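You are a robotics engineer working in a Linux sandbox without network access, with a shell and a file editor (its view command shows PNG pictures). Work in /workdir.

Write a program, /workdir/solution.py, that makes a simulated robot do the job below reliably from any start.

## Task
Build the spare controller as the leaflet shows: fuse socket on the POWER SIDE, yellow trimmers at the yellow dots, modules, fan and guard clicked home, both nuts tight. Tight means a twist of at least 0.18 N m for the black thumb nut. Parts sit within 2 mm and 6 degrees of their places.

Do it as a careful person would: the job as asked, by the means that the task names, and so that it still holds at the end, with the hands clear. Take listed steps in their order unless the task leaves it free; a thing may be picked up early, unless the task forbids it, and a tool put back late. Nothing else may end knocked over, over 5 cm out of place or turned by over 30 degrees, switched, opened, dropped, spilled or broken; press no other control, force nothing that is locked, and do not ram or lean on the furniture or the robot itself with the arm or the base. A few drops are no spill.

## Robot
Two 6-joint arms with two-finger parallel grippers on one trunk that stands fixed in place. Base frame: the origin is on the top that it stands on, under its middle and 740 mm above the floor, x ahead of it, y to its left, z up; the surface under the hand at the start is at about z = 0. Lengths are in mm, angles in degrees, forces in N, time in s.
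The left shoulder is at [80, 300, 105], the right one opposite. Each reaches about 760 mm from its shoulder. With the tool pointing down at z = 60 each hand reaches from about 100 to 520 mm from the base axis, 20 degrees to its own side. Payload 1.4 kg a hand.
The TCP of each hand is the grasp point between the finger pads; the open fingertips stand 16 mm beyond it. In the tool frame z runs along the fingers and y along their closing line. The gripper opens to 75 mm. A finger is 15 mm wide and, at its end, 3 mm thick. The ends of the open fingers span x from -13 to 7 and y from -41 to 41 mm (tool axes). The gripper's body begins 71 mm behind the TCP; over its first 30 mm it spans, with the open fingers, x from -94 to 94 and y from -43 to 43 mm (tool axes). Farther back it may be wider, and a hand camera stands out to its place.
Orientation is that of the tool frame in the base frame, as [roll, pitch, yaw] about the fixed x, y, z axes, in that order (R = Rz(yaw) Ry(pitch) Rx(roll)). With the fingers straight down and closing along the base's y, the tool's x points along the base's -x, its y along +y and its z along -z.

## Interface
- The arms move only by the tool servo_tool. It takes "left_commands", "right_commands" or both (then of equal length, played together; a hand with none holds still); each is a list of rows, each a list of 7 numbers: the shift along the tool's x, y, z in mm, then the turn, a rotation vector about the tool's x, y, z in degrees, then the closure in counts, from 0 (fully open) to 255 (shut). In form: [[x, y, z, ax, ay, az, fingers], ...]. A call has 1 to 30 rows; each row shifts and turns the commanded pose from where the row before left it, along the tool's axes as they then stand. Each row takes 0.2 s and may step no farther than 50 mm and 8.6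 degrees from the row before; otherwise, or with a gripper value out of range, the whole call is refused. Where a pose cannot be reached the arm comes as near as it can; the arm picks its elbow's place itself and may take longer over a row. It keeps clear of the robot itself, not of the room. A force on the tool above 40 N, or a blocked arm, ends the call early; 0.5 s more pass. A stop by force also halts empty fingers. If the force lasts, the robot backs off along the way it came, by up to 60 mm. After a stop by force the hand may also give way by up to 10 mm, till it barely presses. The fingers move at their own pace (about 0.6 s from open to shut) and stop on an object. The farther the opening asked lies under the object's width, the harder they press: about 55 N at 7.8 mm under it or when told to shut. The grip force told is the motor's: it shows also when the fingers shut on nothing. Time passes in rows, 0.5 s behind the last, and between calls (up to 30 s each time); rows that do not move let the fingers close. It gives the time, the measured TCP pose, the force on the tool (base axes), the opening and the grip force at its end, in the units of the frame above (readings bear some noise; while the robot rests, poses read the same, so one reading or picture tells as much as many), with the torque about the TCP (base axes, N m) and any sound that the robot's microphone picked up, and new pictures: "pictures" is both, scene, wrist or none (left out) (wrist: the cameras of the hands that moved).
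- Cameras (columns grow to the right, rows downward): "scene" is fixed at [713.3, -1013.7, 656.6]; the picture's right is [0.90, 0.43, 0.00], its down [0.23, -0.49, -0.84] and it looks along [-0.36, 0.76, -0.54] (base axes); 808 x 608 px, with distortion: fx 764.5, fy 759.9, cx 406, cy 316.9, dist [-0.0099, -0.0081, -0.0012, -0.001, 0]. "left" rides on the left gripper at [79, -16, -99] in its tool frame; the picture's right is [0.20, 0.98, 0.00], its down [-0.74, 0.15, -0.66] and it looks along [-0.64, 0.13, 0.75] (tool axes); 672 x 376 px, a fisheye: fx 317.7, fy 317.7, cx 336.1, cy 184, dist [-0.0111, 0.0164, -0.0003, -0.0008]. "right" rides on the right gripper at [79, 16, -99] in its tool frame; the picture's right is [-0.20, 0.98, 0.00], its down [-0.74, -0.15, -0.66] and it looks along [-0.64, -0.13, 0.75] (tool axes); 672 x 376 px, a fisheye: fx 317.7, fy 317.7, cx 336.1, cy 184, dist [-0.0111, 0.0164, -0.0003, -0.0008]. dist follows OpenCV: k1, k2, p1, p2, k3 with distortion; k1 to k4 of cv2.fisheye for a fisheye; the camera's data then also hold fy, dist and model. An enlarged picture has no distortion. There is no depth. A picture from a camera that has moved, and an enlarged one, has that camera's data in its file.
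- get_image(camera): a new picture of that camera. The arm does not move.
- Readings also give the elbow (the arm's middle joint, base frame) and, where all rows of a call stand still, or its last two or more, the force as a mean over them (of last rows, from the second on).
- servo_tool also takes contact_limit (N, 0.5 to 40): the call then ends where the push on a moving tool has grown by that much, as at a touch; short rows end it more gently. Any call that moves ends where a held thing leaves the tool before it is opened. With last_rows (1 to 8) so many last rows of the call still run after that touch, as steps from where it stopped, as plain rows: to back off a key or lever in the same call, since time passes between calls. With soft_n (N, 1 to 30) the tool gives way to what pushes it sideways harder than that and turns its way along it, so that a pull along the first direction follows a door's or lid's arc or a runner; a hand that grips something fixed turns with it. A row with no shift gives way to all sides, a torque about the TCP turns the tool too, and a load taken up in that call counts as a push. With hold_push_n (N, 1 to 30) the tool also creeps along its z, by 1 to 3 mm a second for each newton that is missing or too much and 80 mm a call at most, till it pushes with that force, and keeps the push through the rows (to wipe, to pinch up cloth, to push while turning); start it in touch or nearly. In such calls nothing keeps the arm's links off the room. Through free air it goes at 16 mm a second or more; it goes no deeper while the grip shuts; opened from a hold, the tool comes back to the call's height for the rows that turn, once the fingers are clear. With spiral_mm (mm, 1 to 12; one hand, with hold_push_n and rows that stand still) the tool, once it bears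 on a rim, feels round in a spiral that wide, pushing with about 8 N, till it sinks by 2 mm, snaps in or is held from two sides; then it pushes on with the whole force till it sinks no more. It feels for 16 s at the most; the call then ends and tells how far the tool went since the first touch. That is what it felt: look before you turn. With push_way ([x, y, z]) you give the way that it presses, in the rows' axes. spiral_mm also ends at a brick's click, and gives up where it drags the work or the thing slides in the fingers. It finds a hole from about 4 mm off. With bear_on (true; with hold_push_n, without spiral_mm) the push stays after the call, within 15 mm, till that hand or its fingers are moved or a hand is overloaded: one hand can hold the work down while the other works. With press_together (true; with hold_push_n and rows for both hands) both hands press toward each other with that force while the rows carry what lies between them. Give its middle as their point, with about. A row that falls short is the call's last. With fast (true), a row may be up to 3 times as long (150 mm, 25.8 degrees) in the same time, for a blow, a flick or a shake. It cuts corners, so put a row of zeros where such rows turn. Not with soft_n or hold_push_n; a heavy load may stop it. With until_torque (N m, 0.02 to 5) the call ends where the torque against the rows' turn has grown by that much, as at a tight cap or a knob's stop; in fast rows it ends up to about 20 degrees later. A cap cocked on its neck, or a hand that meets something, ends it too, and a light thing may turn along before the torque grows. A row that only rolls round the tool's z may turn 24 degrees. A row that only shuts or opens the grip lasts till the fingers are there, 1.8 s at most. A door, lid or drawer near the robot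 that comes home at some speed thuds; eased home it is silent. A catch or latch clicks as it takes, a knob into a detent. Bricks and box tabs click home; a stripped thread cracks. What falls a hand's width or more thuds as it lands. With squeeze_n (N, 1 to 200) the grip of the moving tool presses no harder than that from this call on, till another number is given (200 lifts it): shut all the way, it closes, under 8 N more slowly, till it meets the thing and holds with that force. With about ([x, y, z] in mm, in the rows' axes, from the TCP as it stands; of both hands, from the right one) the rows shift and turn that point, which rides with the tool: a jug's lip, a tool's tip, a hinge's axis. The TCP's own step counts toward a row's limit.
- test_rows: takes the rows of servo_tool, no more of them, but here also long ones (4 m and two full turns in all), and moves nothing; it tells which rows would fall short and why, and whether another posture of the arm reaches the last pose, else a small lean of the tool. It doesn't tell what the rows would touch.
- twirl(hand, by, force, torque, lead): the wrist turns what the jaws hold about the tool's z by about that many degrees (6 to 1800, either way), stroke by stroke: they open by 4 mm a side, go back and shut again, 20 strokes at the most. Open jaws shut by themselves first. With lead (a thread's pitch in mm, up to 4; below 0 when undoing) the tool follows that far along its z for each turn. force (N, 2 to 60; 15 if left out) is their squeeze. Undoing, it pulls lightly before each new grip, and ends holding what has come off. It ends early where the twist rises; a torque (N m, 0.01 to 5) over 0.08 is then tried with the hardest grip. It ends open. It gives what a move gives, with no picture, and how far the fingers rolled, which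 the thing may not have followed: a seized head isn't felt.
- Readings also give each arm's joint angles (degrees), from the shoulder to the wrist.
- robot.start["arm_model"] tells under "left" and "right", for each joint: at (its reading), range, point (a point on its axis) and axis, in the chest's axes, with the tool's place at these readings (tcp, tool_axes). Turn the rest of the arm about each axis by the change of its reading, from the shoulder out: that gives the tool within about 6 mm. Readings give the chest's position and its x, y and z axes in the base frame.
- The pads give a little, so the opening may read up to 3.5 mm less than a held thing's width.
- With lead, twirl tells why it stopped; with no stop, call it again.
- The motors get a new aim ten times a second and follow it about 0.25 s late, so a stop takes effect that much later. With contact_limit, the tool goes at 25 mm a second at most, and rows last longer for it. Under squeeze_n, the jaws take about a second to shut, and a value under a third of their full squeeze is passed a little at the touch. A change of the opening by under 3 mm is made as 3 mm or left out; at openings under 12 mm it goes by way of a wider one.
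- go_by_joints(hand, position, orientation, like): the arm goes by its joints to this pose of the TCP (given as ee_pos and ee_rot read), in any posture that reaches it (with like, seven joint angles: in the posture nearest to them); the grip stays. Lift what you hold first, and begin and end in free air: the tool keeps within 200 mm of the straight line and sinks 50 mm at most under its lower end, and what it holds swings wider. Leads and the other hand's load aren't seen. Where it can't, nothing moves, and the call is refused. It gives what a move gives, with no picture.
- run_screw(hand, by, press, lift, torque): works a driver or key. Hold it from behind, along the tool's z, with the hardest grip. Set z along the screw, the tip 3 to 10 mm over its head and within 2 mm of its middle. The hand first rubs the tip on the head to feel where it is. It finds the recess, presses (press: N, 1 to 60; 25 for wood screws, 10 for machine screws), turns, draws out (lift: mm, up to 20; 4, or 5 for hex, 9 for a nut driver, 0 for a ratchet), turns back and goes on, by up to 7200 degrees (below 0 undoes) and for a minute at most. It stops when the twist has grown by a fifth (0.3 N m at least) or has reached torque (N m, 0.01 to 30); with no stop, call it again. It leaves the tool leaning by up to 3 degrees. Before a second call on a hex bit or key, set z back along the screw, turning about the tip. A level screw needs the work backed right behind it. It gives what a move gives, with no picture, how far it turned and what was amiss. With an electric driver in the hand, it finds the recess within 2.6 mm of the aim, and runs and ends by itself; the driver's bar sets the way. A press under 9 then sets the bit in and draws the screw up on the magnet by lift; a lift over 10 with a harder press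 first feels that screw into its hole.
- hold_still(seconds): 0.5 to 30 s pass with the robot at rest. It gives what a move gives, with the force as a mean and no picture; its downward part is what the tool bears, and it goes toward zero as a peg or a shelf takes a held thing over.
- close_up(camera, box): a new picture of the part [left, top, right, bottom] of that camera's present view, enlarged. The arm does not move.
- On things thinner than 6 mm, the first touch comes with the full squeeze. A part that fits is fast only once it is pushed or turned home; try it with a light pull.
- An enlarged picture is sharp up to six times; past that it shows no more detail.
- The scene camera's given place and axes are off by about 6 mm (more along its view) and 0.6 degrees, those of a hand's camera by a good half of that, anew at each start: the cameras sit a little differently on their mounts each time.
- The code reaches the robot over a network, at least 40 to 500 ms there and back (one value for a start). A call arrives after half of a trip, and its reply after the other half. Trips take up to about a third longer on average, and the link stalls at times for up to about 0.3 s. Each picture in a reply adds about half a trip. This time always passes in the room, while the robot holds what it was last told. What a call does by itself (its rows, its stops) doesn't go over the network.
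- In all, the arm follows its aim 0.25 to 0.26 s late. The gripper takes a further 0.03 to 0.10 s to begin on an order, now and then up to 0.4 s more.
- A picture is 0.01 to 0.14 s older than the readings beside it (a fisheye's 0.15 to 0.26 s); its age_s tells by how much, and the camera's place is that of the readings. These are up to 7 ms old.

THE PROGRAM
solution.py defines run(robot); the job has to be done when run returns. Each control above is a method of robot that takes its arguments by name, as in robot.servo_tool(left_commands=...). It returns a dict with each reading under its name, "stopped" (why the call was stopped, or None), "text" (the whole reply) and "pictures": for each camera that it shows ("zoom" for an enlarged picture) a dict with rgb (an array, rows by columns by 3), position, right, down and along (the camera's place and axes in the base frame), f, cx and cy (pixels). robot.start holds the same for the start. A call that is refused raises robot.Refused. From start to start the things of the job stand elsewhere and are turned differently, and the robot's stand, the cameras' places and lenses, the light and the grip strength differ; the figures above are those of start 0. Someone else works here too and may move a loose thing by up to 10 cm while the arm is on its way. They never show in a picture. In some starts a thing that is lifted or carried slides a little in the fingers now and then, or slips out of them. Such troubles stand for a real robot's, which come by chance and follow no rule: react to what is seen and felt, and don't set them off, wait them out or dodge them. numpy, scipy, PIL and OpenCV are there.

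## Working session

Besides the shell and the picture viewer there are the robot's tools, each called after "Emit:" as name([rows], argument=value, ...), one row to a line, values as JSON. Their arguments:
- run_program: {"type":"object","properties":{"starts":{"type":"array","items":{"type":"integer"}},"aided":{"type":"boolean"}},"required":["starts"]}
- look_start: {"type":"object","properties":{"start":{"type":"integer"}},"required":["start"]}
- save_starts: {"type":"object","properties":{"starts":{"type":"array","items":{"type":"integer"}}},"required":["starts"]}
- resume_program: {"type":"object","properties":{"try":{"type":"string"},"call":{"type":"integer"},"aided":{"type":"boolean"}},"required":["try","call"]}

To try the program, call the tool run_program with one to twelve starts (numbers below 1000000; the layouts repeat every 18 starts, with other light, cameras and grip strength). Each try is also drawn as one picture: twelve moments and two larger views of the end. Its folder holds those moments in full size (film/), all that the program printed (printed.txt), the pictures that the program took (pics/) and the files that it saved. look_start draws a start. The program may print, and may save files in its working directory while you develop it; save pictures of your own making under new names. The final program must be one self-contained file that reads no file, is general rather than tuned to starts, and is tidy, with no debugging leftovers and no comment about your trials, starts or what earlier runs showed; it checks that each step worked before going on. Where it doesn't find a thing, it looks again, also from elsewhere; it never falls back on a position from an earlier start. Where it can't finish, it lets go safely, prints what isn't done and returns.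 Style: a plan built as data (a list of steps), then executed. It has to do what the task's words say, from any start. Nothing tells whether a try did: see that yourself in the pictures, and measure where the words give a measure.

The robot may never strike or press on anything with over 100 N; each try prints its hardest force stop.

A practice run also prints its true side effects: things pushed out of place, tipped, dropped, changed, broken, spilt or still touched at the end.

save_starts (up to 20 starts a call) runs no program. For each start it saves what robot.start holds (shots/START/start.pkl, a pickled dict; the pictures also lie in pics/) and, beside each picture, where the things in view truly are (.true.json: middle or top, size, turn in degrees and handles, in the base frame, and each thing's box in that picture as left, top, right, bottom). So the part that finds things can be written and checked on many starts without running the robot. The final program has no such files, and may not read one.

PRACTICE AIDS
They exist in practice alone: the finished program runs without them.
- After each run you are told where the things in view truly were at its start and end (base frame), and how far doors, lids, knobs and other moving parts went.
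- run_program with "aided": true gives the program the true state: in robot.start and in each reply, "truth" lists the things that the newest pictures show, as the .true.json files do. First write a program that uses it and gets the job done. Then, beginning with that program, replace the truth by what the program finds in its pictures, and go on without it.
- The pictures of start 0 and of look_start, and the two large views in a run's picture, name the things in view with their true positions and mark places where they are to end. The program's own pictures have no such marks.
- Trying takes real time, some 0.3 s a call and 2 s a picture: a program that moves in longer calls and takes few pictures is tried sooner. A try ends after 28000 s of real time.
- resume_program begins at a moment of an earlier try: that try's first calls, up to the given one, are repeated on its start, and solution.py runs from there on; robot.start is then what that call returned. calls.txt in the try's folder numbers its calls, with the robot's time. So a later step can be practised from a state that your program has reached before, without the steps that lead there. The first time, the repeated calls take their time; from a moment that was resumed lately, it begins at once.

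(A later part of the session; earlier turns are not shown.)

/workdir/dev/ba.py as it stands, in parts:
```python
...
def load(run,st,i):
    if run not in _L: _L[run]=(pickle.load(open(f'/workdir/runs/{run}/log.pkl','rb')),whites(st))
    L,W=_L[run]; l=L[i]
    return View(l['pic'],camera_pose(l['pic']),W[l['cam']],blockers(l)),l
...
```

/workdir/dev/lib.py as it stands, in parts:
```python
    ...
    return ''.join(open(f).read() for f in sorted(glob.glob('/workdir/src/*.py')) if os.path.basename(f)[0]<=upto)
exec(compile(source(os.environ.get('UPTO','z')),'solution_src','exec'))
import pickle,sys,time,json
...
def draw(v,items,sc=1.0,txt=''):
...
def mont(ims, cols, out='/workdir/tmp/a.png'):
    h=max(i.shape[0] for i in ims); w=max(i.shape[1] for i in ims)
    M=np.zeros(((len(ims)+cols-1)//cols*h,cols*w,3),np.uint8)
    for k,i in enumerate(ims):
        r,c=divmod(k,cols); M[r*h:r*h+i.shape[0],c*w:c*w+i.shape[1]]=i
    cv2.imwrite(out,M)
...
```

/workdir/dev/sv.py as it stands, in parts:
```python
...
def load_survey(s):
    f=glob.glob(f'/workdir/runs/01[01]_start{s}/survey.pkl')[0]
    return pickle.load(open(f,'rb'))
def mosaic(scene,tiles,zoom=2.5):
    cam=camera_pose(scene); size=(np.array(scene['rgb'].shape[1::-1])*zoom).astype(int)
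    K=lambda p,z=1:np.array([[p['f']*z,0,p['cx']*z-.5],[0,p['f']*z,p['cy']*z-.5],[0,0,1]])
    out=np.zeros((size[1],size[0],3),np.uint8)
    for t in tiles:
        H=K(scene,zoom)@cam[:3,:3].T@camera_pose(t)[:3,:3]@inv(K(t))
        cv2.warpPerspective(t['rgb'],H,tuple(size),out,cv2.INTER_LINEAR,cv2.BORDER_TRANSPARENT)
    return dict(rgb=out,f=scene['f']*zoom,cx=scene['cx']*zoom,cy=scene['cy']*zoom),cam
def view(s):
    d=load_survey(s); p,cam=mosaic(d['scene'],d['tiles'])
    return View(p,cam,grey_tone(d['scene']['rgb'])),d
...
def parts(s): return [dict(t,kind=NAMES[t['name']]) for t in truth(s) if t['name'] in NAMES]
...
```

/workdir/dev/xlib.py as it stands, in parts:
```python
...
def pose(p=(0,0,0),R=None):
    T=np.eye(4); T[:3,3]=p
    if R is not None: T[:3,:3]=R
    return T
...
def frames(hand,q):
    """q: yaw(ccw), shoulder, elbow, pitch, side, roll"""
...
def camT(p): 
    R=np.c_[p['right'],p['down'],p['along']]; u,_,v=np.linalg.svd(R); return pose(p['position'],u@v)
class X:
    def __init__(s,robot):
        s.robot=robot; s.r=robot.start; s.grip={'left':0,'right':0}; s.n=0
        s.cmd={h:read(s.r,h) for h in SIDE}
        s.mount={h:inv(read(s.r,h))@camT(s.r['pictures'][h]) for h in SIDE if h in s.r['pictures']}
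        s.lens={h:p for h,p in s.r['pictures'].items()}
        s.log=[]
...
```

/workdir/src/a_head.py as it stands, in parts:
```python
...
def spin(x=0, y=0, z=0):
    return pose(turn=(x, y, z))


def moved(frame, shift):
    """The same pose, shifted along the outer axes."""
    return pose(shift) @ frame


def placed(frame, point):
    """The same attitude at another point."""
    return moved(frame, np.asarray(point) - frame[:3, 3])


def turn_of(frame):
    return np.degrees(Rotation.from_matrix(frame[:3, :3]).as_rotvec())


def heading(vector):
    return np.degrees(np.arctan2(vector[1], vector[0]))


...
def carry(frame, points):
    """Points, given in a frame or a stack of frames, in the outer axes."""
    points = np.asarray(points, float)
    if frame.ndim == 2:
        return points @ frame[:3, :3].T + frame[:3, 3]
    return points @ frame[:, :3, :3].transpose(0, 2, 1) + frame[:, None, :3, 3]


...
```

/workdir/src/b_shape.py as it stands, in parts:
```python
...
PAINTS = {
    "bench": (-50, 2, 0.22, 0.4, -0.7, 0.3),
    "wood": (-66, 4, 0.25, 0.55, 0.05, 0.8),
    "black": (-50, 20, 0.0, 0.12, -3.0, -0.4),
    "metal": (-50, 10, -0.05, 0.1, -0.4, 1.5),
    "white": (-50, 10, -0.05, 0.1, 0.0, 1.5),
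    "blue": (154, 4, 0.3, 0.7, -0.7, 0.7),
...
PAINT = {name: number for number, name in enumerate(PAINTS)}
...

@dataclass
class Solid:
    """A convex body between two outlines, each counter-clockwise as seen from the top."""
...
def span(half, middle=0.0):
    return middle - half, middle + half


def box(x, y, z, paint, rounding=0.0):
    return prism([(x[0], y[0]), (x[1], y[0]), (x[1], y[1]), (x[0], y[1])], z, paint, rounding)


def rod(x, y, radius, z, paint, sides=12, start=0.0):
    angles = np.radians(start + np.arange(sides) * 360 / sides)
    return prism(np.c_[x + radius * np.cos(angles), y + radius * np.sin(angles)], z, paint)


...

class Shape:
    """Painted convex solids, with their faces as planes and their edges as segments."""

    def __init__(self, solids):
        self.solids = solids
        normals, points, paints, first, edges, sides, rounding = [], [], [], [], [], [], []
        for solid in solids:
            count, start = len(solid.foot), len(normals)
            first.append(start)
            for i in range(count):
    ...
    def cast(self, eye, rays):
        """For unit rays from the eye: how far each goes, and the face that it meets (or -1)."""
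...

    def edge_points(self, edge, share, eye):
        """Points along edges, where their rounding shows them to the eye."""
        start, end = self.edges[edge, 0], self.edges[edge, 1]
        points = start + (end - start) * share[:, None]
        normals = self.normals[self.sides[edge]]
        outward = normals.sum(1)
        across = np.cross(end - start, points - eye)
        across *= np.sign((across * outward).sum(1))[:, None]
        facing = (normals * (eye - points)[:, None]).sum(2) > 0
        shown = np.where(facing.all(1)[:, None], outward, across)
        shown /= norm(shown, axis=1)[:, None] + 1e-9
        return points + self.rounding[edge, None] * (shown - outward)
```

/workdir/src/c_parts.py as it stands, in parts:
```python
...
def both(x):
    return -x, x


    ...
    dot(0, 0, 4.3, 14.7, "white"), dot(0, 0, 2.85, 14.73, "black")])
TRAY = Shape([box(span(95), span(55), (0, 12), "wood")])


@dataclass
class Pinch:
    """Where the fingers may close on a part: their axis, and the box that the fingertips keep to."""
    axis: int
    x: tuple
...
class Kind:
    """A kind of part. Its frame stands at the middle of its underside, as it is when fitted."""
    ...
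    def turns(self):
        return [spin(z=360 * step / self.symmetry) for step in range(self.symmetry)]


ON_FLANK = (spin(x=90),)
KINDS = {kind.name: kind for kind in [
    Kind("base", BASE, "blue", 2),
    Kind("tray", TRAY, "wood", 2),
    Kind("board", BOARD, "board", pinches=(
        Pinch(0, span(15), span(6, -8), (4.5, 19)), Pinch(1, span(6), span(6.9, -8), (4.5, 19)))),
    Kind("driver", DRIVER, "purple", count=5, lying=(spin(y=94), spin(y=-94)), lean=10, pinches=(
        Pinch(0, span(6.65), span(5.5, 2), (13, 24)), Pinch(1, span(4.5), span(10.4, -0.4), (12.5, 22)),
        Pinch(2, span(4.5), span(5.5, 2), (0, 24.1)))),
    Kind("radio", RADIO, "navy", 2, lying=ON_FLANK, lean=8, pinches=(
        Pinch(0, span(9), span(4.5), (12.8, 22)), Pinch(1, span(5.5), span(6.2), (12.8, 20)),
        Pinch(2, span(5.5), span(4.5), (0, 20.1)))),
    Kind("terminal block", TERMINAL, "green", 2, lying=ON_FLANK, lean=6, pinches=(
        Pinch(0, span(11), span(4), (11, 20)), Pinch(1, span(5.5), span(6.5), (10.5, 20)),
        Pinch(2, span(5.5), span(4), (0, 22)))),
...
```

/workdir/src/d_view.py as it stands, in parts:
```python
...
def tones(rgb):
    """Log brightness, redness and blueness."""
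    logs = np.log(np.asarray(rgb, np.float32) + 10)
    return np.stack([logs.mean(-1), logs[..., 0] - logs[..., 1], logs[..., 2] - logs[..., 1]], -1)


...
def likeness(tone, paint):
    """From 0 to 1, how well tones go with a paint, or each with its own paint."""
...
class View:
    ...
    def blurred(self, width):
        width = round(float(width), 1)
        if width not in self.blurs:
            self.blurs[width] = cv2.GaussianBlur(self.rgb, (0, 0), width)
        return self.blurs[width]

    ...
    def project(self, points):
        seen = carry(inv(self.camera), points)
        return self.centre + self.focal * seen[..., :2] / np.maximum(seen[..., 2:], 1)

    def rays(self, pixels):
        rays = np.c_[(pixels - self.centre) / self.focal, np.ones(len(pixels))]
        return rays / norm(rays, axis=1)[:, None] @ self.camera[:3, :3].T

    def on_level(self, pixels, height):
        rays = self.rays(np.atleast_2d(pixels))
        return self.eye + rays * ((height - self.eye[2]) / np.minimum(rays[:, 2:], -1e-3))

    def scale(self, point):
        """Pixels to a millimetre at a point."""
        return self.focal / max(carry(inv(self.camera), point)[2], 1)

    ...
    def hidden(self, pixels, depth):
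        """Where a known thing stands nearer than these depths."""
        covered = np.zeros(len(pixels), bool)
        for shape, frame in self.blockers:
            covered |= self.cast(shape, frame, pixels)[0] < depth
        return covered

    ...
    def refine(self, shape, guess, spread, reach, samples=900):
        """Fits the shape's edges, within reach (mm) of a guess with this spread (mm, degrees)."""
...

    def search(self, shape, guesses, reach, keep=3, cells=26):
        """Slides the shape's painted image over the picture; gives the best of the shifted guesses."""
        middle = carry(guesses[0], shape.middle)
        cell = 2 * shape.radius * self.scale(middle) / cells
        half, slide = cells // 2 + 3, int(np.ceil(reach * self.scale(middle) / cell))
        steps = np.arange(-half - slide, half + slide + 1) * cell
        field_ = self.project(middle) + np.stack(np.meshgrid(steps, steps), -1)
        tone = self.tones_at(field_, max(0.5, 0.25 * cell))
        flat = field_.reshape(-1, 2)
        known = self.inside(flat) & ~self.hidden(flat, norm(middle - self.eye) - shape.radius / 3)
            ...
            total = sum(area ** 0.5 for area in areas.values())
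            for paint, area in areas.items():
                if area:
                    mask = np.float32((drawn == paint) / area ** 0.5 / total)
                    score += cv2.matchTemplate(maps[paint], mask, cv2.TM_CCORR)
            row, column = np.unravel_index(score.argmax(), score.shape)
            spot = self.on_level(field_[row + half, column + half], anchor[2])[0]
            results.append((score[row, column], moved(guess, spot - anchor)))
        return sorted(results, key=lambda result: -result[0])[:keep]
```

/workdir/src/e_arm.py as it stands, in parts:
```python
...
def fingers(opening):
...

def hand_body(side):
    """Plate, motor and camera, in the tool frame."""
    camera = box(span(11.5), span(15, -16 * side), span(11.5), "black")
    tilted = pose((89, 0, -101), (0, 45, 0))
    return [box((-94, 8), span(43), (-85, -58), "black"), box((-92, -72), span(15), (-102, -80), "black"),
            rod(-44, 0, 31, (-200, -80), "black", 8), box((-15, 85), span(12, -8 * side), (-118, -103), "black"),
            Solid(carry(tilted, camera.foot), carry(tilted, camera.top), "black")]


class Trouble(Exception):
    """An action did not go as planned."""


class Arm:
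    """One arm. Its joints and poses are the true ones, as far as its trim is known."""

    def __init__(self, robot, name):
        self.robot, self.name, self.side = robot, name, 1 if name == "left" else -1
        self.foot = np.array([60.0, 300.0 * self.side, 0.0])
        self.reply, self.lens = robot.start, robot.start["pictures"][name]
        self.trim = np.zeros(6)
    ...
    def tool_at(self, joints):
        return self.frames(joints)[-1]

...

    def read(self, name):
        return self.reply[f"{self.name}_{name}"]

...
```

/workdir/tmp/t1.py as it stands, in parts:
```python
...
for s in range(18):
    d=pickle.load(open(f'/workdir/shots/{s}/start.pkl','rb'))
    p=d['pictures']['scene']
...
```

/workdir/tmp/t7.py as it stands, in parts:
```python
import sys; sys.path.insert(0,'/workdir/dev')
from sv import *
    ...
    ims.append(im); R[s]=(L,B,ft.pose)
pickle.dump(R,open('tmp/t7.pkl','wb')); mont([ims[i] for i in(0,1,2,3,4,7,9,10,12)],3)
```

View /workdir/tmp/a.png

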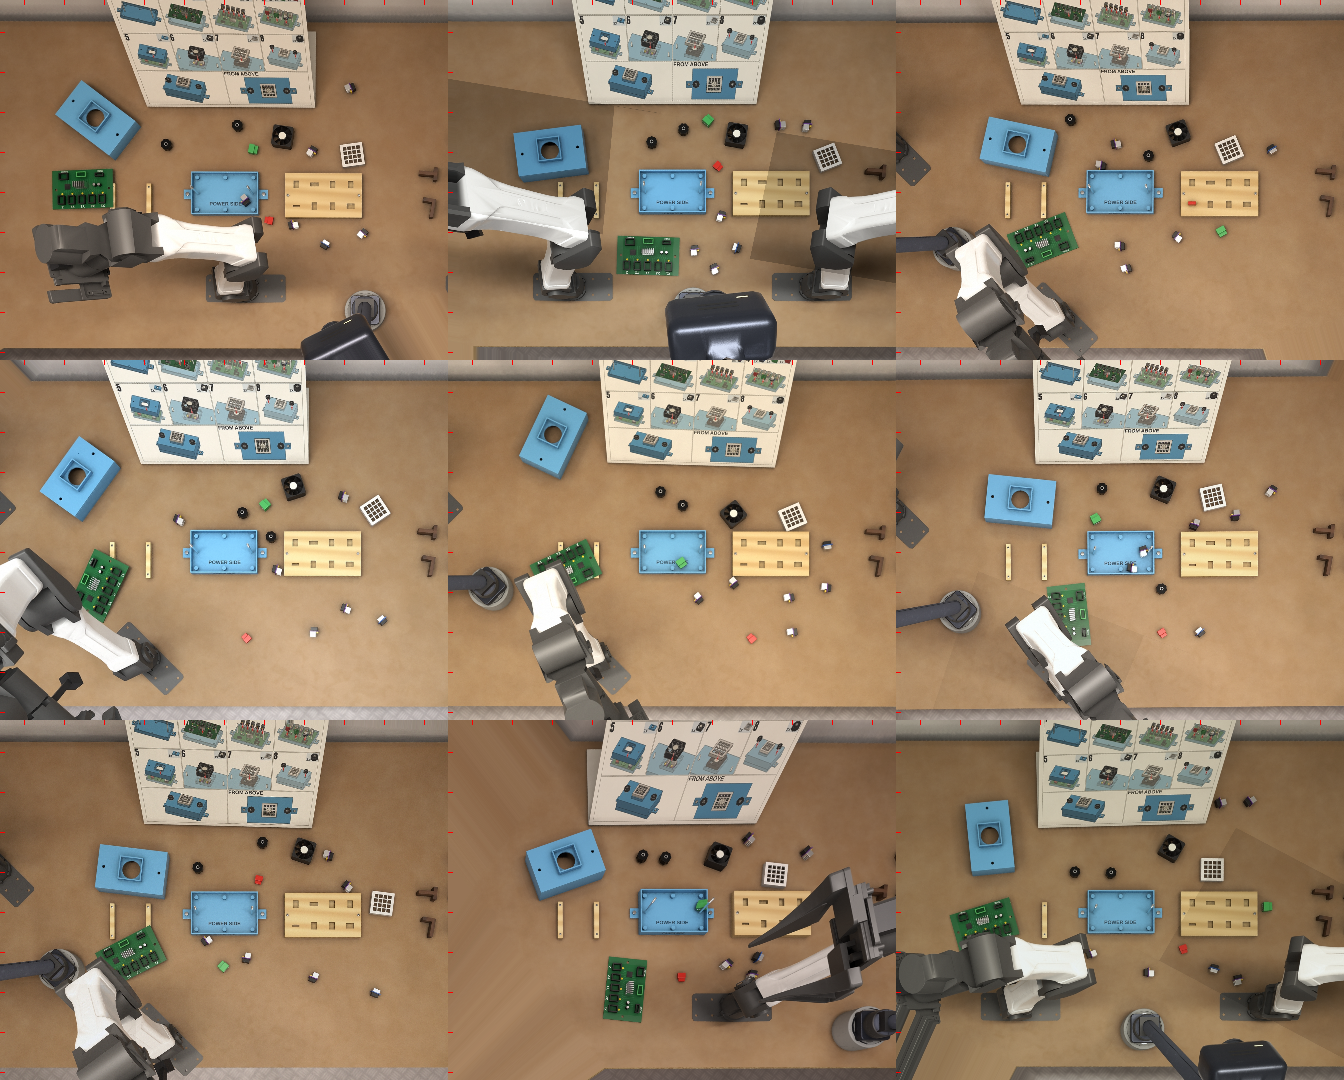

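```bash
cd /workdir
cat > tmp/t8.py <<'E'
import sys; sys.path.insert(0,'/workdir/dev')
from sv import *
class R: pass
BODY=[Shape(b) for b in [[rod(0,0,46,(0,140),'any',8)],
      [box(span(40),span(42),(-40,300),'any')],
      [box((-92,40),span(44),(-40,70),'any'),box((-92,-28),span(34),(0,280),'any')],
      [box((-48,40),span(44),(-40,110),'any')],
      [box(span(42),span(38),(-36,60),'any')]]]
RB=pickle.load(open('tmp/t7.pkl','rb')); data=[]
for s in list(range(18))+list(range(100,118)):
    st=pickle.load(open(f'/workdir/shots/{s}/start.pkl','rb')) if s<100 else load_survey(s)['start']
    r=R(); r.start=st; k=100+(s-100)%18
    B=RB[k][1] if k in RB else pose((290,350 if k==102 else 480,0),(0,0,-90))
    if k in(107,109): B=B@spin(z=180)
    P=np.array([np.array(t['centre'])+o for t in parts(s) for o in((12,0,0),(-12,0,0),(0,12,0),(0,-12,0))])
    Q=carry(B,[(x,y,8) for x in np.linspace(-90,90,5) for y in(-45,0,45)])
    data.append((s,np.array(st['pictures']['scene']['position']),[Arm(r,h) for h in('left','right')],P,Q))
def hid(eye,arms,q,P):
    d=norm(P-eye,axis=1); rays=(P-eye)/d[:,None]; h=np.zeros(len(P),bool)
    for a in arms:
        F=a.frames(np.array(q)*(a.side,1,1,1,a.side,a.side))
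        for sh,f in list(zip(BODY,F))+[(Shape(hand_body(a.side)+fingers(75)),F[-1])]:
            h|=sh.cast(carry(inv(f),eye),rays@f[:3,:3])[0]<d
    return h
for q in [(100,-20,60,85,0,0),(135,-20,60,85,0,0),(135,0,40,85,0,0),(135,0,60,85,0,0),(135,-10,75,85,0,0),(135,0,75,85,0,0),(135,10,60,85,0,0),(135,20,50,85,0,0),(135,0,60,60,80,0),(135,0,60,60,-80,0),(135,15,40,60,80,0),(110,0,60,85,0,0),(0,-50,30,85,0,0),(0,-40,20,85,0,0),(0,-65,60,85,0,0),(45,-50,30,85,0,0),(-30,-50,30,85,0,0)]:
    a=data[0][2][0]; F=a.frames(np.array(q,float)); pts=np.concatenate([carry(f,sh.corners) for sh,f in list(zip(BODY,F))[2:]+[(Shape(hand_body(1)+fingers(75)),F[-1])]])
    hp=[hid(e,A,q,P).reshape(-1,4).any(1).sum() for s,e,A,P,Q in data]; hq=[hid(e,A,q,Q).mean() for s,e,A,P,Q in data]
    print(q,'radius',int(norm(pts[:,:2]-a.foot[:2],axis=1).max()),'low',int(pts[:,2].min()),'parts hidden',sum(hp),'in',np.count_nonzero(hp),'base>30%',sum(np.array(hq)>.3),'max',round(max(hq),2))
E
python3 tmp/t8.py
```

```text
(100, -20, 60, 85, 0, 0) radius 236 low 296 parts hidden 31 in 15 base>30% 4 max 0.93
(135, -20, 60, 85, 0, 0) radius 236 low 296 parts hidden 39 in 28 base>30% 4 max 0.87
(135, 0, 40, 85, 0, 0) radius 324 low 312 parts hidden 9 in 5 base>30% 0 max 0.2
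(135, 0, 60, 85, 0, 0) radius 358 low 304 parts hidden 7 in 5 base>30% 0 max 0.13
(135, -10, 75, 85, 0, 0) radius 316 low 276 parts hidden 13 in 11 base>30% 1 max 0.4
(135, 0, 75, 85, 0, 0) radius 358 low 232 parts hidden 7 in 5 base>30% 0 max 0.13
(135, 10, 60, 85, 0, 0) radius 406 low 251 parts hidden 6 in 5 base>30% 0 max 0.0
(135, 20, 50, 85, 0, 0) radius 450 low 239 parts hidden 5 in 4 base>30% 0 max 0.0
(135, 0, 60, 60, 80, 0) radius 376 low 314 parts hidden 8 in 5 base>30% 0 max 0.13
(135, 0, 60, 60, -80, 0) radius 376 low 314 parts hidden 7 in 5 base>30% 0 max 0.13
(135, 15, 40, 60, 80, 0) radius 429 low 304 parts hidden 7 in 5 base>30% 0 max 0.0
(110, 0, 60, 85, 0, 0) radius 358 low 304 parts hidden 17 in 6 base>30% 0 max 0.2
(0, -50, 30, 85, 0, 0) radius 381 low 205 parts hidden 9 in 4 base>30% 0 max 0.0
(0, -40, 20, 85, 0, 0) radius 349 low 238 parts hidden 12 in 6 base>30% 0 max 0.0
(0, -65, 60, 85, 0, 0) radius 350 low 168 parts hidden 5 in 3 base>30% 0 max 0.0
(45, -50, 30, 85, 0, 0) radius 381 low 205 parts hidden 26 in 5 base>30% 2 max 1.0
(-30, -50, 30, 85, 0, 0) radius 381 low 205 parts hidden 5 in 4 base>30% 0 max 0.0
```

```bash
cd /workdir; python3 - <<'E'
s=open('src/b_shape.py').read()
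s=s.replace('''    "black": (-50, 20, 0.0, 0.12, -3.0, -0.4),
    "metal": (-50, 10, -0.05, 0.1, -0.4, 1.5),
    "white": (-50, 10, -0.05, 0.1, 0.0, 1.5),''','''    "paper": (-60, 10, 0.03, 0.17, -0.1, 1.5),
    "black": (-40, 15, -0.12, 0.14, -3.0, -0.3),
    "metal": (-40, 10, -0.1, 0.12, -0.6, 1.5),
    "white": (-40, 10, -0.05, 0.08, 0.0, 1.5),''')
s=s.replace('"bench": (-50, 2, 0.22, 0.4, -0.7, 0.3)','"bench": (-50, 2, 0.22, 0.42, -0.8, 0.45)')
s=s.replace('''class Shape:
''','''def shifted(frame, solid):
    return Solid(carry(frame, solid.foot), carry(frame, solid.top), solid.paint)


class Shape:
''')
s=s.replace('''    def edge_points(self''','''    def skin(self, pitch):
        """Points no farther apart than the pitch all over the faces, and the normal at each."""
        points, faces = [], []
        for solid, first in zip(self.solids, self.first):
            count = len(solid.foot)
            for i in range(count):
                j = (i + 1) % count
                patches = [(i, solid.foot[i], solid.foot[j], solid.top[i], solid.top[j])]
                if i < count // 2 - 1:
                    patches += [(count + k, ring[i], ring[j], ring[-1 - i], ring[-1 - j])
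                                for k, ring in enumerate((solid.foot, solid.top))]
                for face, a, b, c, d in patches:
                    u, v = (np.linspace(0, 1, int(np.ceil(norm(sides, axis=1).max() / pitch)) + 1)[:, None]
                            for sides in ([b - a, d - c], [c - a, d - b]))
                    near, far = a + u * (b - a), c + u * (d - c)
                    points += list((near + v[:, None] * (far - near)).reshape(-1, 3))
                    faces += [first + face] * len(u) * len(v)
        return np.array(points), self.normals[faces]

    def edge_points(self''')
open('src/b_shape.py','w').write(s.rstrip('\n')+'\n')
s=open('src/c_parts.py').read()
s=s.replace('''TRAY = Shape([box(span(95), span(55), (0, 12), "wood")])
''','''TRAY = Shape([box(span(95), span(55), (0, 12), "wood")])
RAIL = Shape([box(span(44), span(6), (0, 12), "wood")])
LEAFLET = Shape([shifted(spin(x=63), box(span(210), (0, 297), (-2, 0), "paper"))])
# The room that the leaflet's stand and the wall behind it take up.
BACKDROP = Shape([box(span(210), (10 * step, 195), (0, 20 * step + 15), "any") for step in range(14)]
                 + [box(span(3000), (200, 600), (0, 1000), "any")])
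''')
s=s.replace('''    Kind("tray", TRAY, "wood", 2),
''','''    Kind("leaflet", LEAFLET, "paper"),
    Kind("tray", TRAY, "wood", 2),
    Kind("rail", RAIL, "wood", 2, count=2),
''')
s=s.replace('''        return [spin(z=360 * step / self.symmetry) for step in range(self.symmetry)]
''','''        return [spin(z=360 * step / self.symmetry) for step in range(self.symmetry)]

    def resting(self, attitude, point, level=0.0):
        """Its pose in this attitude, with its middle over a point and its foot on a level."""
        frame = placed(attitude, (0, 0, 0))
        middle, corners = carry(frame, self.shape.middle), carry(frame, self.shape.corners)
        return moved(frame, (*(point[:2] - middle[:2]), level - corners[:, 2].min()))

    def attitudes(self, step):
        """Every way in which it may rest, turned in such steps."""
        return [spin(z=yaw) @ rest for number, rest in enumerate(self.rests)
                for yaw in np.arange(0, 360 / (1 if number else self.symmetry), step)]

    def apart(self, a, b):
        """The angle between two of its poses, as far as they can be told apart."""
        return min(norm(turn_of(inv(a) @ b @ turn)) for turn in self.turns)
''')
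open('src/c_parts.py','w').write(s)

s=open('src/d_view.py').read()
s=s.replace("def search(self, shape, guesses, reach, keep=3, cells=26):","def search(self, shape, guesses, reach, cells=26):")
s=s.replace("gives the best of the shifted guesses.","gives the shifted guesses, best first.")
s=s.replace('''        return sorted(results, key=lambda result: -result[0])[:keep]
''','''        return sorted(results, key=lambda result: -result[0])

    def locate(self, kind, guesses, reach, spread, keep=8):
        """The best fit of a part that lies within reach of one of these guesses."""
        starts = []
        for score, start in self.search(kind.shape, guesses, reach):
            if score > 0.1 and len(starts) < keep and all(kind.apart(start, other) > 20 for other in starts):
                starts.append(start)
        fits = [self.refine(kind.shape, start, spread, 1.5 + kind.shape.radius / 10, 300) for start in starts]
        best = max(fits, key=lambda fit: fit.score, default=Fit(guesses[0]))
        return self.refine(kind.shape, best.pose, spread, 1 + kind.shape.radius / 30) if fits else best

    def covered(self, paints=None, margin=3.0):
        """The pixels that known things take up, or those of their solids that have these paints."""
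        mask = np.zeros(self.rgb.shape[:2], np.uint8)
        for shape, frame in self.blockers:
            for solid in shape.solids:
                corners = carry(frame, np.r_[solid.foot, solid.top])
                if (paints is None or solid.paint in paints) and carry(inv(self.camera), corners)[:, 2].max() > 1:
                    pixels = np.clip(self.project(corners), -2e4, 2e4)
                    paint_over(mask, pixels, 1, min(margin * self.scale(corners.mean(0)), 40))
        return mask > 0

    def shows(self, paint):
        """The pixels that have this paint."""
        if "tones" not in self.blurs:
            self.blurs["tones"] = tones(self.blurred(0.8)) - self.grey
        return likeness(self.blurs["tones"], PAINT[paint]) > 0.5

    def seeds(self, kind):
        """The pixels at the middle of such patches of the kind's paint as no known thing explains."""
        kin = {"green": "board", "white": "metal", "navy": "blue"}.get(kind.key)
        mask = np.uint8(self.shows(kind.key) & ~self.covered(("any", kind.key, kin if kind.key != "navy" else None)))
        mask = cv2.morphologyEx(mask, cv2.MORPH_CLOSE, np.ones((7, 7)))
        _, _, boxes, middles = cv2.connectedComponentsWithStats(mask)
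        sizes = [area / (self.scale(point) * kind.shape.radius) ** 2
                 for area, point in zip(boxes[:, 4], self.on_level(middles, 0))]
        return [middles[i] for i in np.argsort(sizes)[::-1] if i and 0.025 < sizes[i] < 6]
''')
s=s.replace('''        kin = {"green": "board", "white": "metal", "navy": "blue"}.get(kind.key)
        mask = np.uint8(self.shows(kind.key) & ~self.covered(("any", kind.key, kin if kind.key != "navy" else None)))
''','''        alike = "any", kind.key, {"green": "board", "white": "metal"}.get(kind.key)
        mask = np.uint8(self.shows(kind.key) & ~self.covered(alike))
''')
s=s.replace('''@dataclass
class Fit:''','''def paint_over(image, points, value, margin):
    """Fills the hull of these points, and a margin round it."""
    hull = np.int32(np.round(cv2.convexHull(np.float32(points)) * 16))
    cv2.fillConvexPoly(image, hull, float(value), shift=4)
    if margin >= 0.5:
        cv2.polylines(image, [hull], True, float(value), int(round(2 * margin)), shift=4)


@dataclass
class Fit:''')
open('src/d_view.py','w').write(s.rstrip('\n')+'\n')

s=open('src/e_arm.py').read()
a=s.index('def hand_body'); b=s.index('class Trouble')
s=s[:a]+'''def hand_body(side):
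    """Plate, motor and camera, in the tool frame."""
    camera = box(span(11.5), span(15, -16 * side), span(11.5), "any")
    return [box((-94, 8), span(43), (-85, -58), "any"), box((-92, -72), span(15), (-102, -80), "any"),
            rod(-44, 0, 33, (-200, -80), "any", 8), box((-15, 85), span(12, -8 * side), (-118, -103), "any"),
            shifted(pose((89, 0, -101), (0, 45, 0)), camera)]


ARM_LINKS = [Shape(solids) for solids in (
    [rod(0, 0, 48, (0, 140), "any", 8)], [box(span(40), span(42), (-40, 300), "any")],
    [box((-92, 40), span(44), (-40, 70), "any"), box((-92, -28), span(34), (0, 280), "any")],
    [box((-48, 40), span(44), (-40, 110), "any")], [box(span(42), span(38), (-36, 60), "any")])]
STAND = Shape([
    rod(0, 0, 54, (0, 45), "any"), rod(0, 0, 42, (0, 140), "any", 8),
    shifted(pose((0, 0, 90), (0, -17, 0)), rod(0, 0, 28, (0, 480), "any", 8)),
    box((-200, -75), span(80), (520, 630), "any"),
    *[box(span(37, 60), span(101, y), (0, 3), "any") for y in both(300)]])


'''+s[b:]
s=s.replace('''    def read(self, name):''','''    def bodies(self):
        """The shapes that make up the arm, with their poses."""
        frames = self.frames(self.joints)
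        return [*zip(ARM_LINKS, frames), (Shape(hand_body(self.side) + fingers(self.opening)), frames[-1])]

    def read(self, name):''')
open('src/e_arm.py','w').write(s)
E
cat > src/f_bench.py <<'E'


# ---------------------------------------------------------------- the bench

MAP_CORNER, MAP_SIZE = np.array([-500, -1000]), (1500, 2000)
CLUTTER_HEIGHT = 22


@dataclass(eq=False)
class Thing:
    kind: Kind
    pose: np.ndarray
    error: float = 4.0      # how far off its pose may be
    seated: bool = False

    @property
    def middle(self):
        return carry(self.pose, self.kind.shape.middle)

    @property
    def foot(self):
        return carry(self.pose, self.kind.shape.corners)[:, 2].min()


def on_map(grid, points):
    cells = np.clip(np.round(points[..., :2] - MAP_CORNER).astype(int), 0, np.array(MAP_SIZE) - 1)
    return grid[cells[..., 1], cells[..., 0]]


class Bench:
    """What is known of the things on the bench, and of the room that they leave."""

    def __init__(self, arms):
        self.arms, self.things = arms, []
        self.seen, self.bare = np.zeros((2, *MAP_SIZE[::-1]), bool)

    def all(self, name):
        return [thing for thing in self.things if thing.kind.name == name]

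    def one(self, name):
        return self.all(name)[0]

    def lacks(self, name):
        return KINDS[name].count - len(self.all(name))

    def fixtures(self):
        return [(STAND, np.eye(4))] + [(BACKDROP, leaflet.pose) for leaflet in self.all("leaflet")]

    def blockers(self, *but):
        things = [(thing.kind.shape, thing.pose) for thing in self.things if thing not in but]
        return self.fixtures() + things + [body for arm in self.arms for body in arm.bodies()]

    def level(self, point, *but):
        """The height of what is known to lie under a point."""
        eye = np.r_[point[:2], 100]
        depths = [thing.kind.shape.cast(carry(inv(thing.pose), eye), -thing.pose[None, 2, :3])[0][0]
                  for thing in self.things if thing not in but]
        return 100 - min(depths + [100])

    def heights(self, arm, *but):
        """A map of the heights that this arm's hand has to clear."""
        others = [body for other in self.arms for body in other.bodies()[:1 if other is arm else None]]
        bodies = [(shape, frame, 5.0) for shape, frame in self.fixtures() + others]
        bodies += [(thing.kind.shape, thing.pose, thing.error) for thing in self.things
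                   if thing not in but and thing.kind.name != "leaflet"]
        solids = [(carry(frame, np.r_[solid.foot, solid.top]), margin)
                  for shape, frame, margin in bodies for solid in shape.solids]
        grid = np.float32(self.seen & ~self.bare) * CLUTTER_HEIGHT
        layer = np.zeros_like(grid)
        for corners, margin in sorted(solids, key=lambda solid: solid[0][:, 2].max()):
            paint_over(layer, corners[:, :2] - MAP_CORNER, corners[:, 2].max(), margin)
        return np.maximum(grid, layer)

    def chart(self, view):
        """Notes where the view shows bare bench, and where something unknown."""
        view.blockers = self.blockers()
        ground = inv(view.camera) @ pose((*MAP_CORNER, 4))
        lens = np.array([[view.focal, 0, view.centre[0]], [0, view.focal, view.centre[1]], [0, 0, 1]])
        seen, bare = (cv2.warpPerspective(np.uint8(mask), lens @ ground[:3, [0, 1, 3]], MAP_SIZE,
                                          flags=cv2.WARP_INVERSE_MAP | cv2.INTER_NEAREST)
                      for mask in (~view.covered(margin=8), view.shows("bench")))
        ahead = np.add.outer(ground[2, 1] * np.arange(MAP_SIZE[1]), ground[2, 0] * np.arange(MAP_SIZE[0]))
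        seen = (seen > 0) & (ahead + ground[2, 3] > 0)
        odd = cv2.morphologyEx(np.uint8(seen & (bare == 0)), cv2.MORPH_OPEN, np.ones((7, 7)))
        self.seen |= seen
        self.bare[seen] = odd[seen] == 0

    def within_station(self, point):
        bases = self.all("base")
        return not bases or norm(point[:2] - bases[0].middle[:2]) < 560

    def spot(self, view, name, error=4.0):
        """Adds such things of a kind as are lacking and show in the view."""
        kind, fits = KINDS[name], []
        if not self.lacks(name):
            return
        view.blockers = self.blockers()
        radius = kind.shape.radius
        spread = (radius / 2, radius / 2, 1.5 + radius / 25, 3, 3, 15)
        for pixel in view.seeds(kind)[:12]:
            level = self.level(view.on_level(pixel, 12)[0]) if radius < 45 else 0
            point = view.on_level(pixel, level + 10)[0]
            if self.within_station(point):
                guesses = [kind.resting(attitude, point, level) for attitude in kind.attitudes(15 - 7.5 * (radius > 45))]
                fits.append(view.locate(kind, guesses, 0.8 * radius, spread))
        for fit in sorted(fits, key=lambda fit: -fit.score):
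            thing = Thing(kind, fit.pose, error)
            taken = any(norm(other.middle - thing.middle) < 0.6 * radius for other in self.things
                        if 0.5 < other.kind.shape.radius / radius < 2)
            DEBUG.append((name, fit, taken))
            if fit.score > 0.38 and fit.shown > 0.4 and self.lacks(name) and not taken:
                self.things.append(thing)

    def spot_leaflet(self, view):
        """The leaflet leans somewhere along a long side of the base."""
        view.blockers = self.blockers()
        base = self.one("base")
        level = pose(base.middle * (1, 1, 0), (0, 0, heading(base.pose[:3, 0])))
        guesses = [level @ turn @ pose((x, y, 0)) for turn in base.kind.turns
                   for x in (-50, 0, 50) for y in range(160, 320, 30)]
        fit = max((view.refine(LEAFLET, guess, (30, 30, 2, 1, 1, 8), 25, 150) for guess in guesses),
                  key=lambda fit: fit.score * fit.shown ** 0.5)
        DEBUG.append(("leaflet", fit, False))
        if fit.score > 0.2:
            self.things.append(Thing(KINDS["leaflet"], fit.pose))
E
sed -i 's/^exec(compile/DEBUG=[]\nexec(compile/' dev/lib.py
python3 - <<'E'
s=open('/workdir/dev/sv.py').read()
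s=s.replace("        cv2.warpPerspective(t['rgb'],H","""        small=cv2.warpPerspective(scene['rgb'],K(t,.1)@inv(K(scene)),(80,60),flags=cv2.INTER_LINEAR,borderMode=cv2.BORDER_REPLICATE)
        gain=np.median(small.sum(2)/(cv2.resize(t['rgb'],(80,60),interpolation=cv2.INTER_AREA).sum(2)+1.))
        cv2.warpPerspective(cv2.convertScaleAbs(t['rgb'],alpha=gain),H""")
s+='''
class Stub: pass
def offline_bench(s):
    v,d=view(s); r=Stub(); r.start=d['start']; arms=[Arm(r,h) for h in('left','right')]
    for a in arms:
        T=a.tool_at(d['joints'][a.name]); a.reply=dict(a.reply); a.reply[a.name+'_ee_pos']=T[:3,3]; a.reply[a.name+'_ee_rot']=Rotation.from_matrix(T[:3,:3]).as_euler('xyz',degrees=True)
    return Bench(arms),v
'''
open('/workdir/dev/sv.py','w').write(s)
E
cat > tmp/t9.py <<'E'
import sys; sys.path.insert(0,'/workdir/dev')
from sv import *
for s in eval(sys.argv[1]):
    t0=time.time(); b,v=offline_bench(s); DEBUG.clear()
    b.spot(v,'base')
    if b.lacks('base'): print(s,'no base',[(round(f.score,2),round(f.shown,2)) for n,f,t in DEBUG]); continue
    b.spot_leaflet(v)
    for n in ['hood','tray','board','rail','fuse','terminal block','driver','radio','fan','guard','nut']: b.spot(v,n)
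    b.chart(v); P=parts(s); out=[]
    off=np.median([min((np.array(t['centre'])-x.middle for x in b.all(t['kind'])),key=norm) for t in P if b.all(t['kind'])],0)
    for t in P:
        if not any(norm((np.array(t['centre'])-x.middle-off)[:2])<22 for x in b.all(t['kind'])): out.append('MISS '+t['kind']+('(hidden)' if v.hidden(v.project(np.array([t['centre']])-off),np.array([norm(v.eye-t['centre'])-40]))[0] else ''))
    for x in b.things:
        if x.kind.pinches and not any(t['kind']==x.kind.name and norm((np.array(t['centre'])-x.middle-off)[:2])<22 for t in P): out.append('EXTRA '+x.kind.name)
    used=lambda f:any(x.pose is f.pose for x in b.things)
    print(s,f'{time.time()-t0:.0f}s',out,'low:',[(n[:4],round(float(f.score),2)) for n,f,t in DEBUG if used(f) and f.score<.55],'rejected:',[(n[:4],round(float(f.score),2)) for n,f,t in DEBUG if not used(f) and not t and f.score>.3],'lacks',[n for n in('tray','rail','leaflet') if b.lacks(n)],flush=True)
    pickle.dump(([(x.kind.name,x.pose) for x in b.things],np.packbits(b.seen),np.packbits(b.bare)),open(f'tmp/bench{s}.pkl','wb'))
    H=b.heights(b.arms[0]); im=cv2.applyColorMap(np.uint8(np.clip(H*4,0,255)),cv2.COLORMAP_JET); im[(H==0)&~b.seen]=0
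    c=(b.one('base').middle[:2]-MAP_CORNER).astype(int); cv2.imwrite(f'tmp/map{s}.png',cv2.resize(cv2.getRectSubPix(im,(1200,1200),tuple(map(float,c)))[::-1],None,fx=.35,fy=.35,interpolation=cv2.INTER_AREA))
E
export OMP_NUM_THREADS=1; python3 tmp/t9.py 'range(100,109)' > tmp/o1 2>&1 & python3 tmp/t9.py 'range(109,118)' > tmp/o2 2>&1; wait; cat tmp/o1 tmp/o2
```

```text
100 17s ['MISS fuse(hidden)'] low: [('driv', 0.51)] rejected: [('guar', 0.76)] lacks ['tray', 'rail']
101 18s [] low: [] rejected: [('fan', 0.5)] lacks ['tray', 'rail']
102 no base [(np.float64(0.34), np.float64(1.0)), (0.0, 0.0), (0.0, 0.0), (0.0, 0.0), (0.0, 0.0)]
103 16s [] low: [('leaf', 0.43)] rejected: [('base', 0.4)] lacks ['tray', 'rail']
104 11s ['MISS driver', 'MISS driver', 'MISS fan'] low: [] rejected: [('base', 0.35), ('fan', 0.52)] lacks ['tray', 'rail']
105 13s [] low: [('base', 0.53), ('boar', 0.47)] rejected: [('base', 0.35), ('fan', 0.49), ('guar', 0.76)] lacks ['tray', 'rail']
106 16s ['MISS board(hidden)'] low: [('driv', 0.53)] rejected: [('base', 0.31), ('fan', 0.74), ('guar', 0.84), ('guar', 0.44), ('nut', 0.43)] lacks ['tray', 'rail']
107 20s [] low: [('driv', 0.45)] rejected: [('base', 0.34), ('rail', 0.31), ('guar', 0.64)] lacks ['tray', 'rail']
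108 17s [] low: [('leaf', 0.47), ('term', 0.51)] rejected: [('base', 0.36), ('radi', 0.44), ('radi', 0.35), ('guar', 0.8), ('guar', 0.43), ('nut', 0.34)] lacks ['tray', 'rail']
109 13s ['MISS hood(hidden)', 'MISS driver(hidden)', 'MISS driver(hidden)', 'MISS driver(hidden)', 'MISS driver(hidden)', 'MISS fuse(hidden)', 'MISS radio(hidden)'] low: [('term', 0.47), ('nut', 0.51)] rejected: [('base', 0.41), ('hood', 0.99), ('rail', 0.33), ('fan', 0.37), ('fan', 0.37), ('fan', 0.36), ('guar', 0.67), ('guar', 0.45)] lacks ['tray', 'rail']
110 16s [] low: [] rejected: [('base', 0.41), ('tray', 0.3)] lacks ['tray', 'rail']
111 18s ['MISS driver(hidden)', 'EXTRA driver'] low: [('rail', 0.45), ('term', 0.47)] rejected: [('tray', 0.41), ('fan', 0.5), ('guar', 0.7), ('nut', 0.36), ('nut', 0.3)] lacks ['rail']
112 13s ['MISS driver'] low: [('driv', 0.54)] rejected: [('base', 0.36), ('driv', 0.37), ('fan', 0.32), ('fan', 0.32), ('nut', 0.33)] lacks ['tray', 'rail']
113 16s ['MISS driver(hidden)'] low: [('driv', 0.53)] rejected: [('base', 0.32), ('guar', 0.78), ('guar', 0.38), ('nut', 0.38)] lacks ['tray', 'rail']
114 no base [(np.float64(0.34), np.float64(1.0)), (0.0, 0.0), (0.0, 0.0), (0.0, 0.0), (0.0, 0.0), (0.0, 0.0)]
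115 20s [] low: [] rejected: [('rail', 0.32), ('rail', 0.32), ('fan', 0.77), ('guar', 0.82)] lacks ['rail']
116 10s ['MISS hood', 'MISS driver', 'MISS driver', 'MISS terminal block', 'MISS radio', 'MISS fan', 'MISS guard', 'MISS nut', 'MISS nut', 'EXTRA radio', 'EXTRA fan'] low: [('radi', 0.4)] rejected: [('base', 0.39), ('nut', 0.46)] lacks ['tray', 'rail']
117 21s [] low: [('driv', 0.43), ('radi', 0.53)] rejected: [('base', 0.35), ('rail', 0.34), ('guar', 0.72)] lacks ['tray', 'rail']
```

```bash
cd /workdir; cat > tmp/t10.py <<'E'
import sys; sys.path.insert(0,'/workdir/dev')
from sv import *
ims=[]
for s in (104,116,106,115):
    b,v=offline_bench(s); b.things=[Thing(KINDS[n],T) for n,T in pickle.load(open(f'tmp/bench{s}.pkl','rb'))[0]]
    if s in(106,115):
        m=v.shows('wood'); print(np.percentile(v.blurs['tones'][v.shows('bench')],[5,50,95],axis=0)); v.rgb[m]=(255,0,255); v.rgb[~m&~v.shows('bench')]*=.4
    ims.append(draw(v,[(x.kind.shape,x.pose,(0,0,255)) for x in b.things],.35))
mont(ims,2)
E
python3 tmp/t10.py
```

```text
[[-0.31  0.17 -0.28]
 [-0.01  0.2  -0.25]
 [ 0.15  0.23 -0.22]]
[[-0.31  0.19 -0.28]
 [-0.    0.21 -0.24]
 [ 0.17  0.24 -0.2 ]]
```

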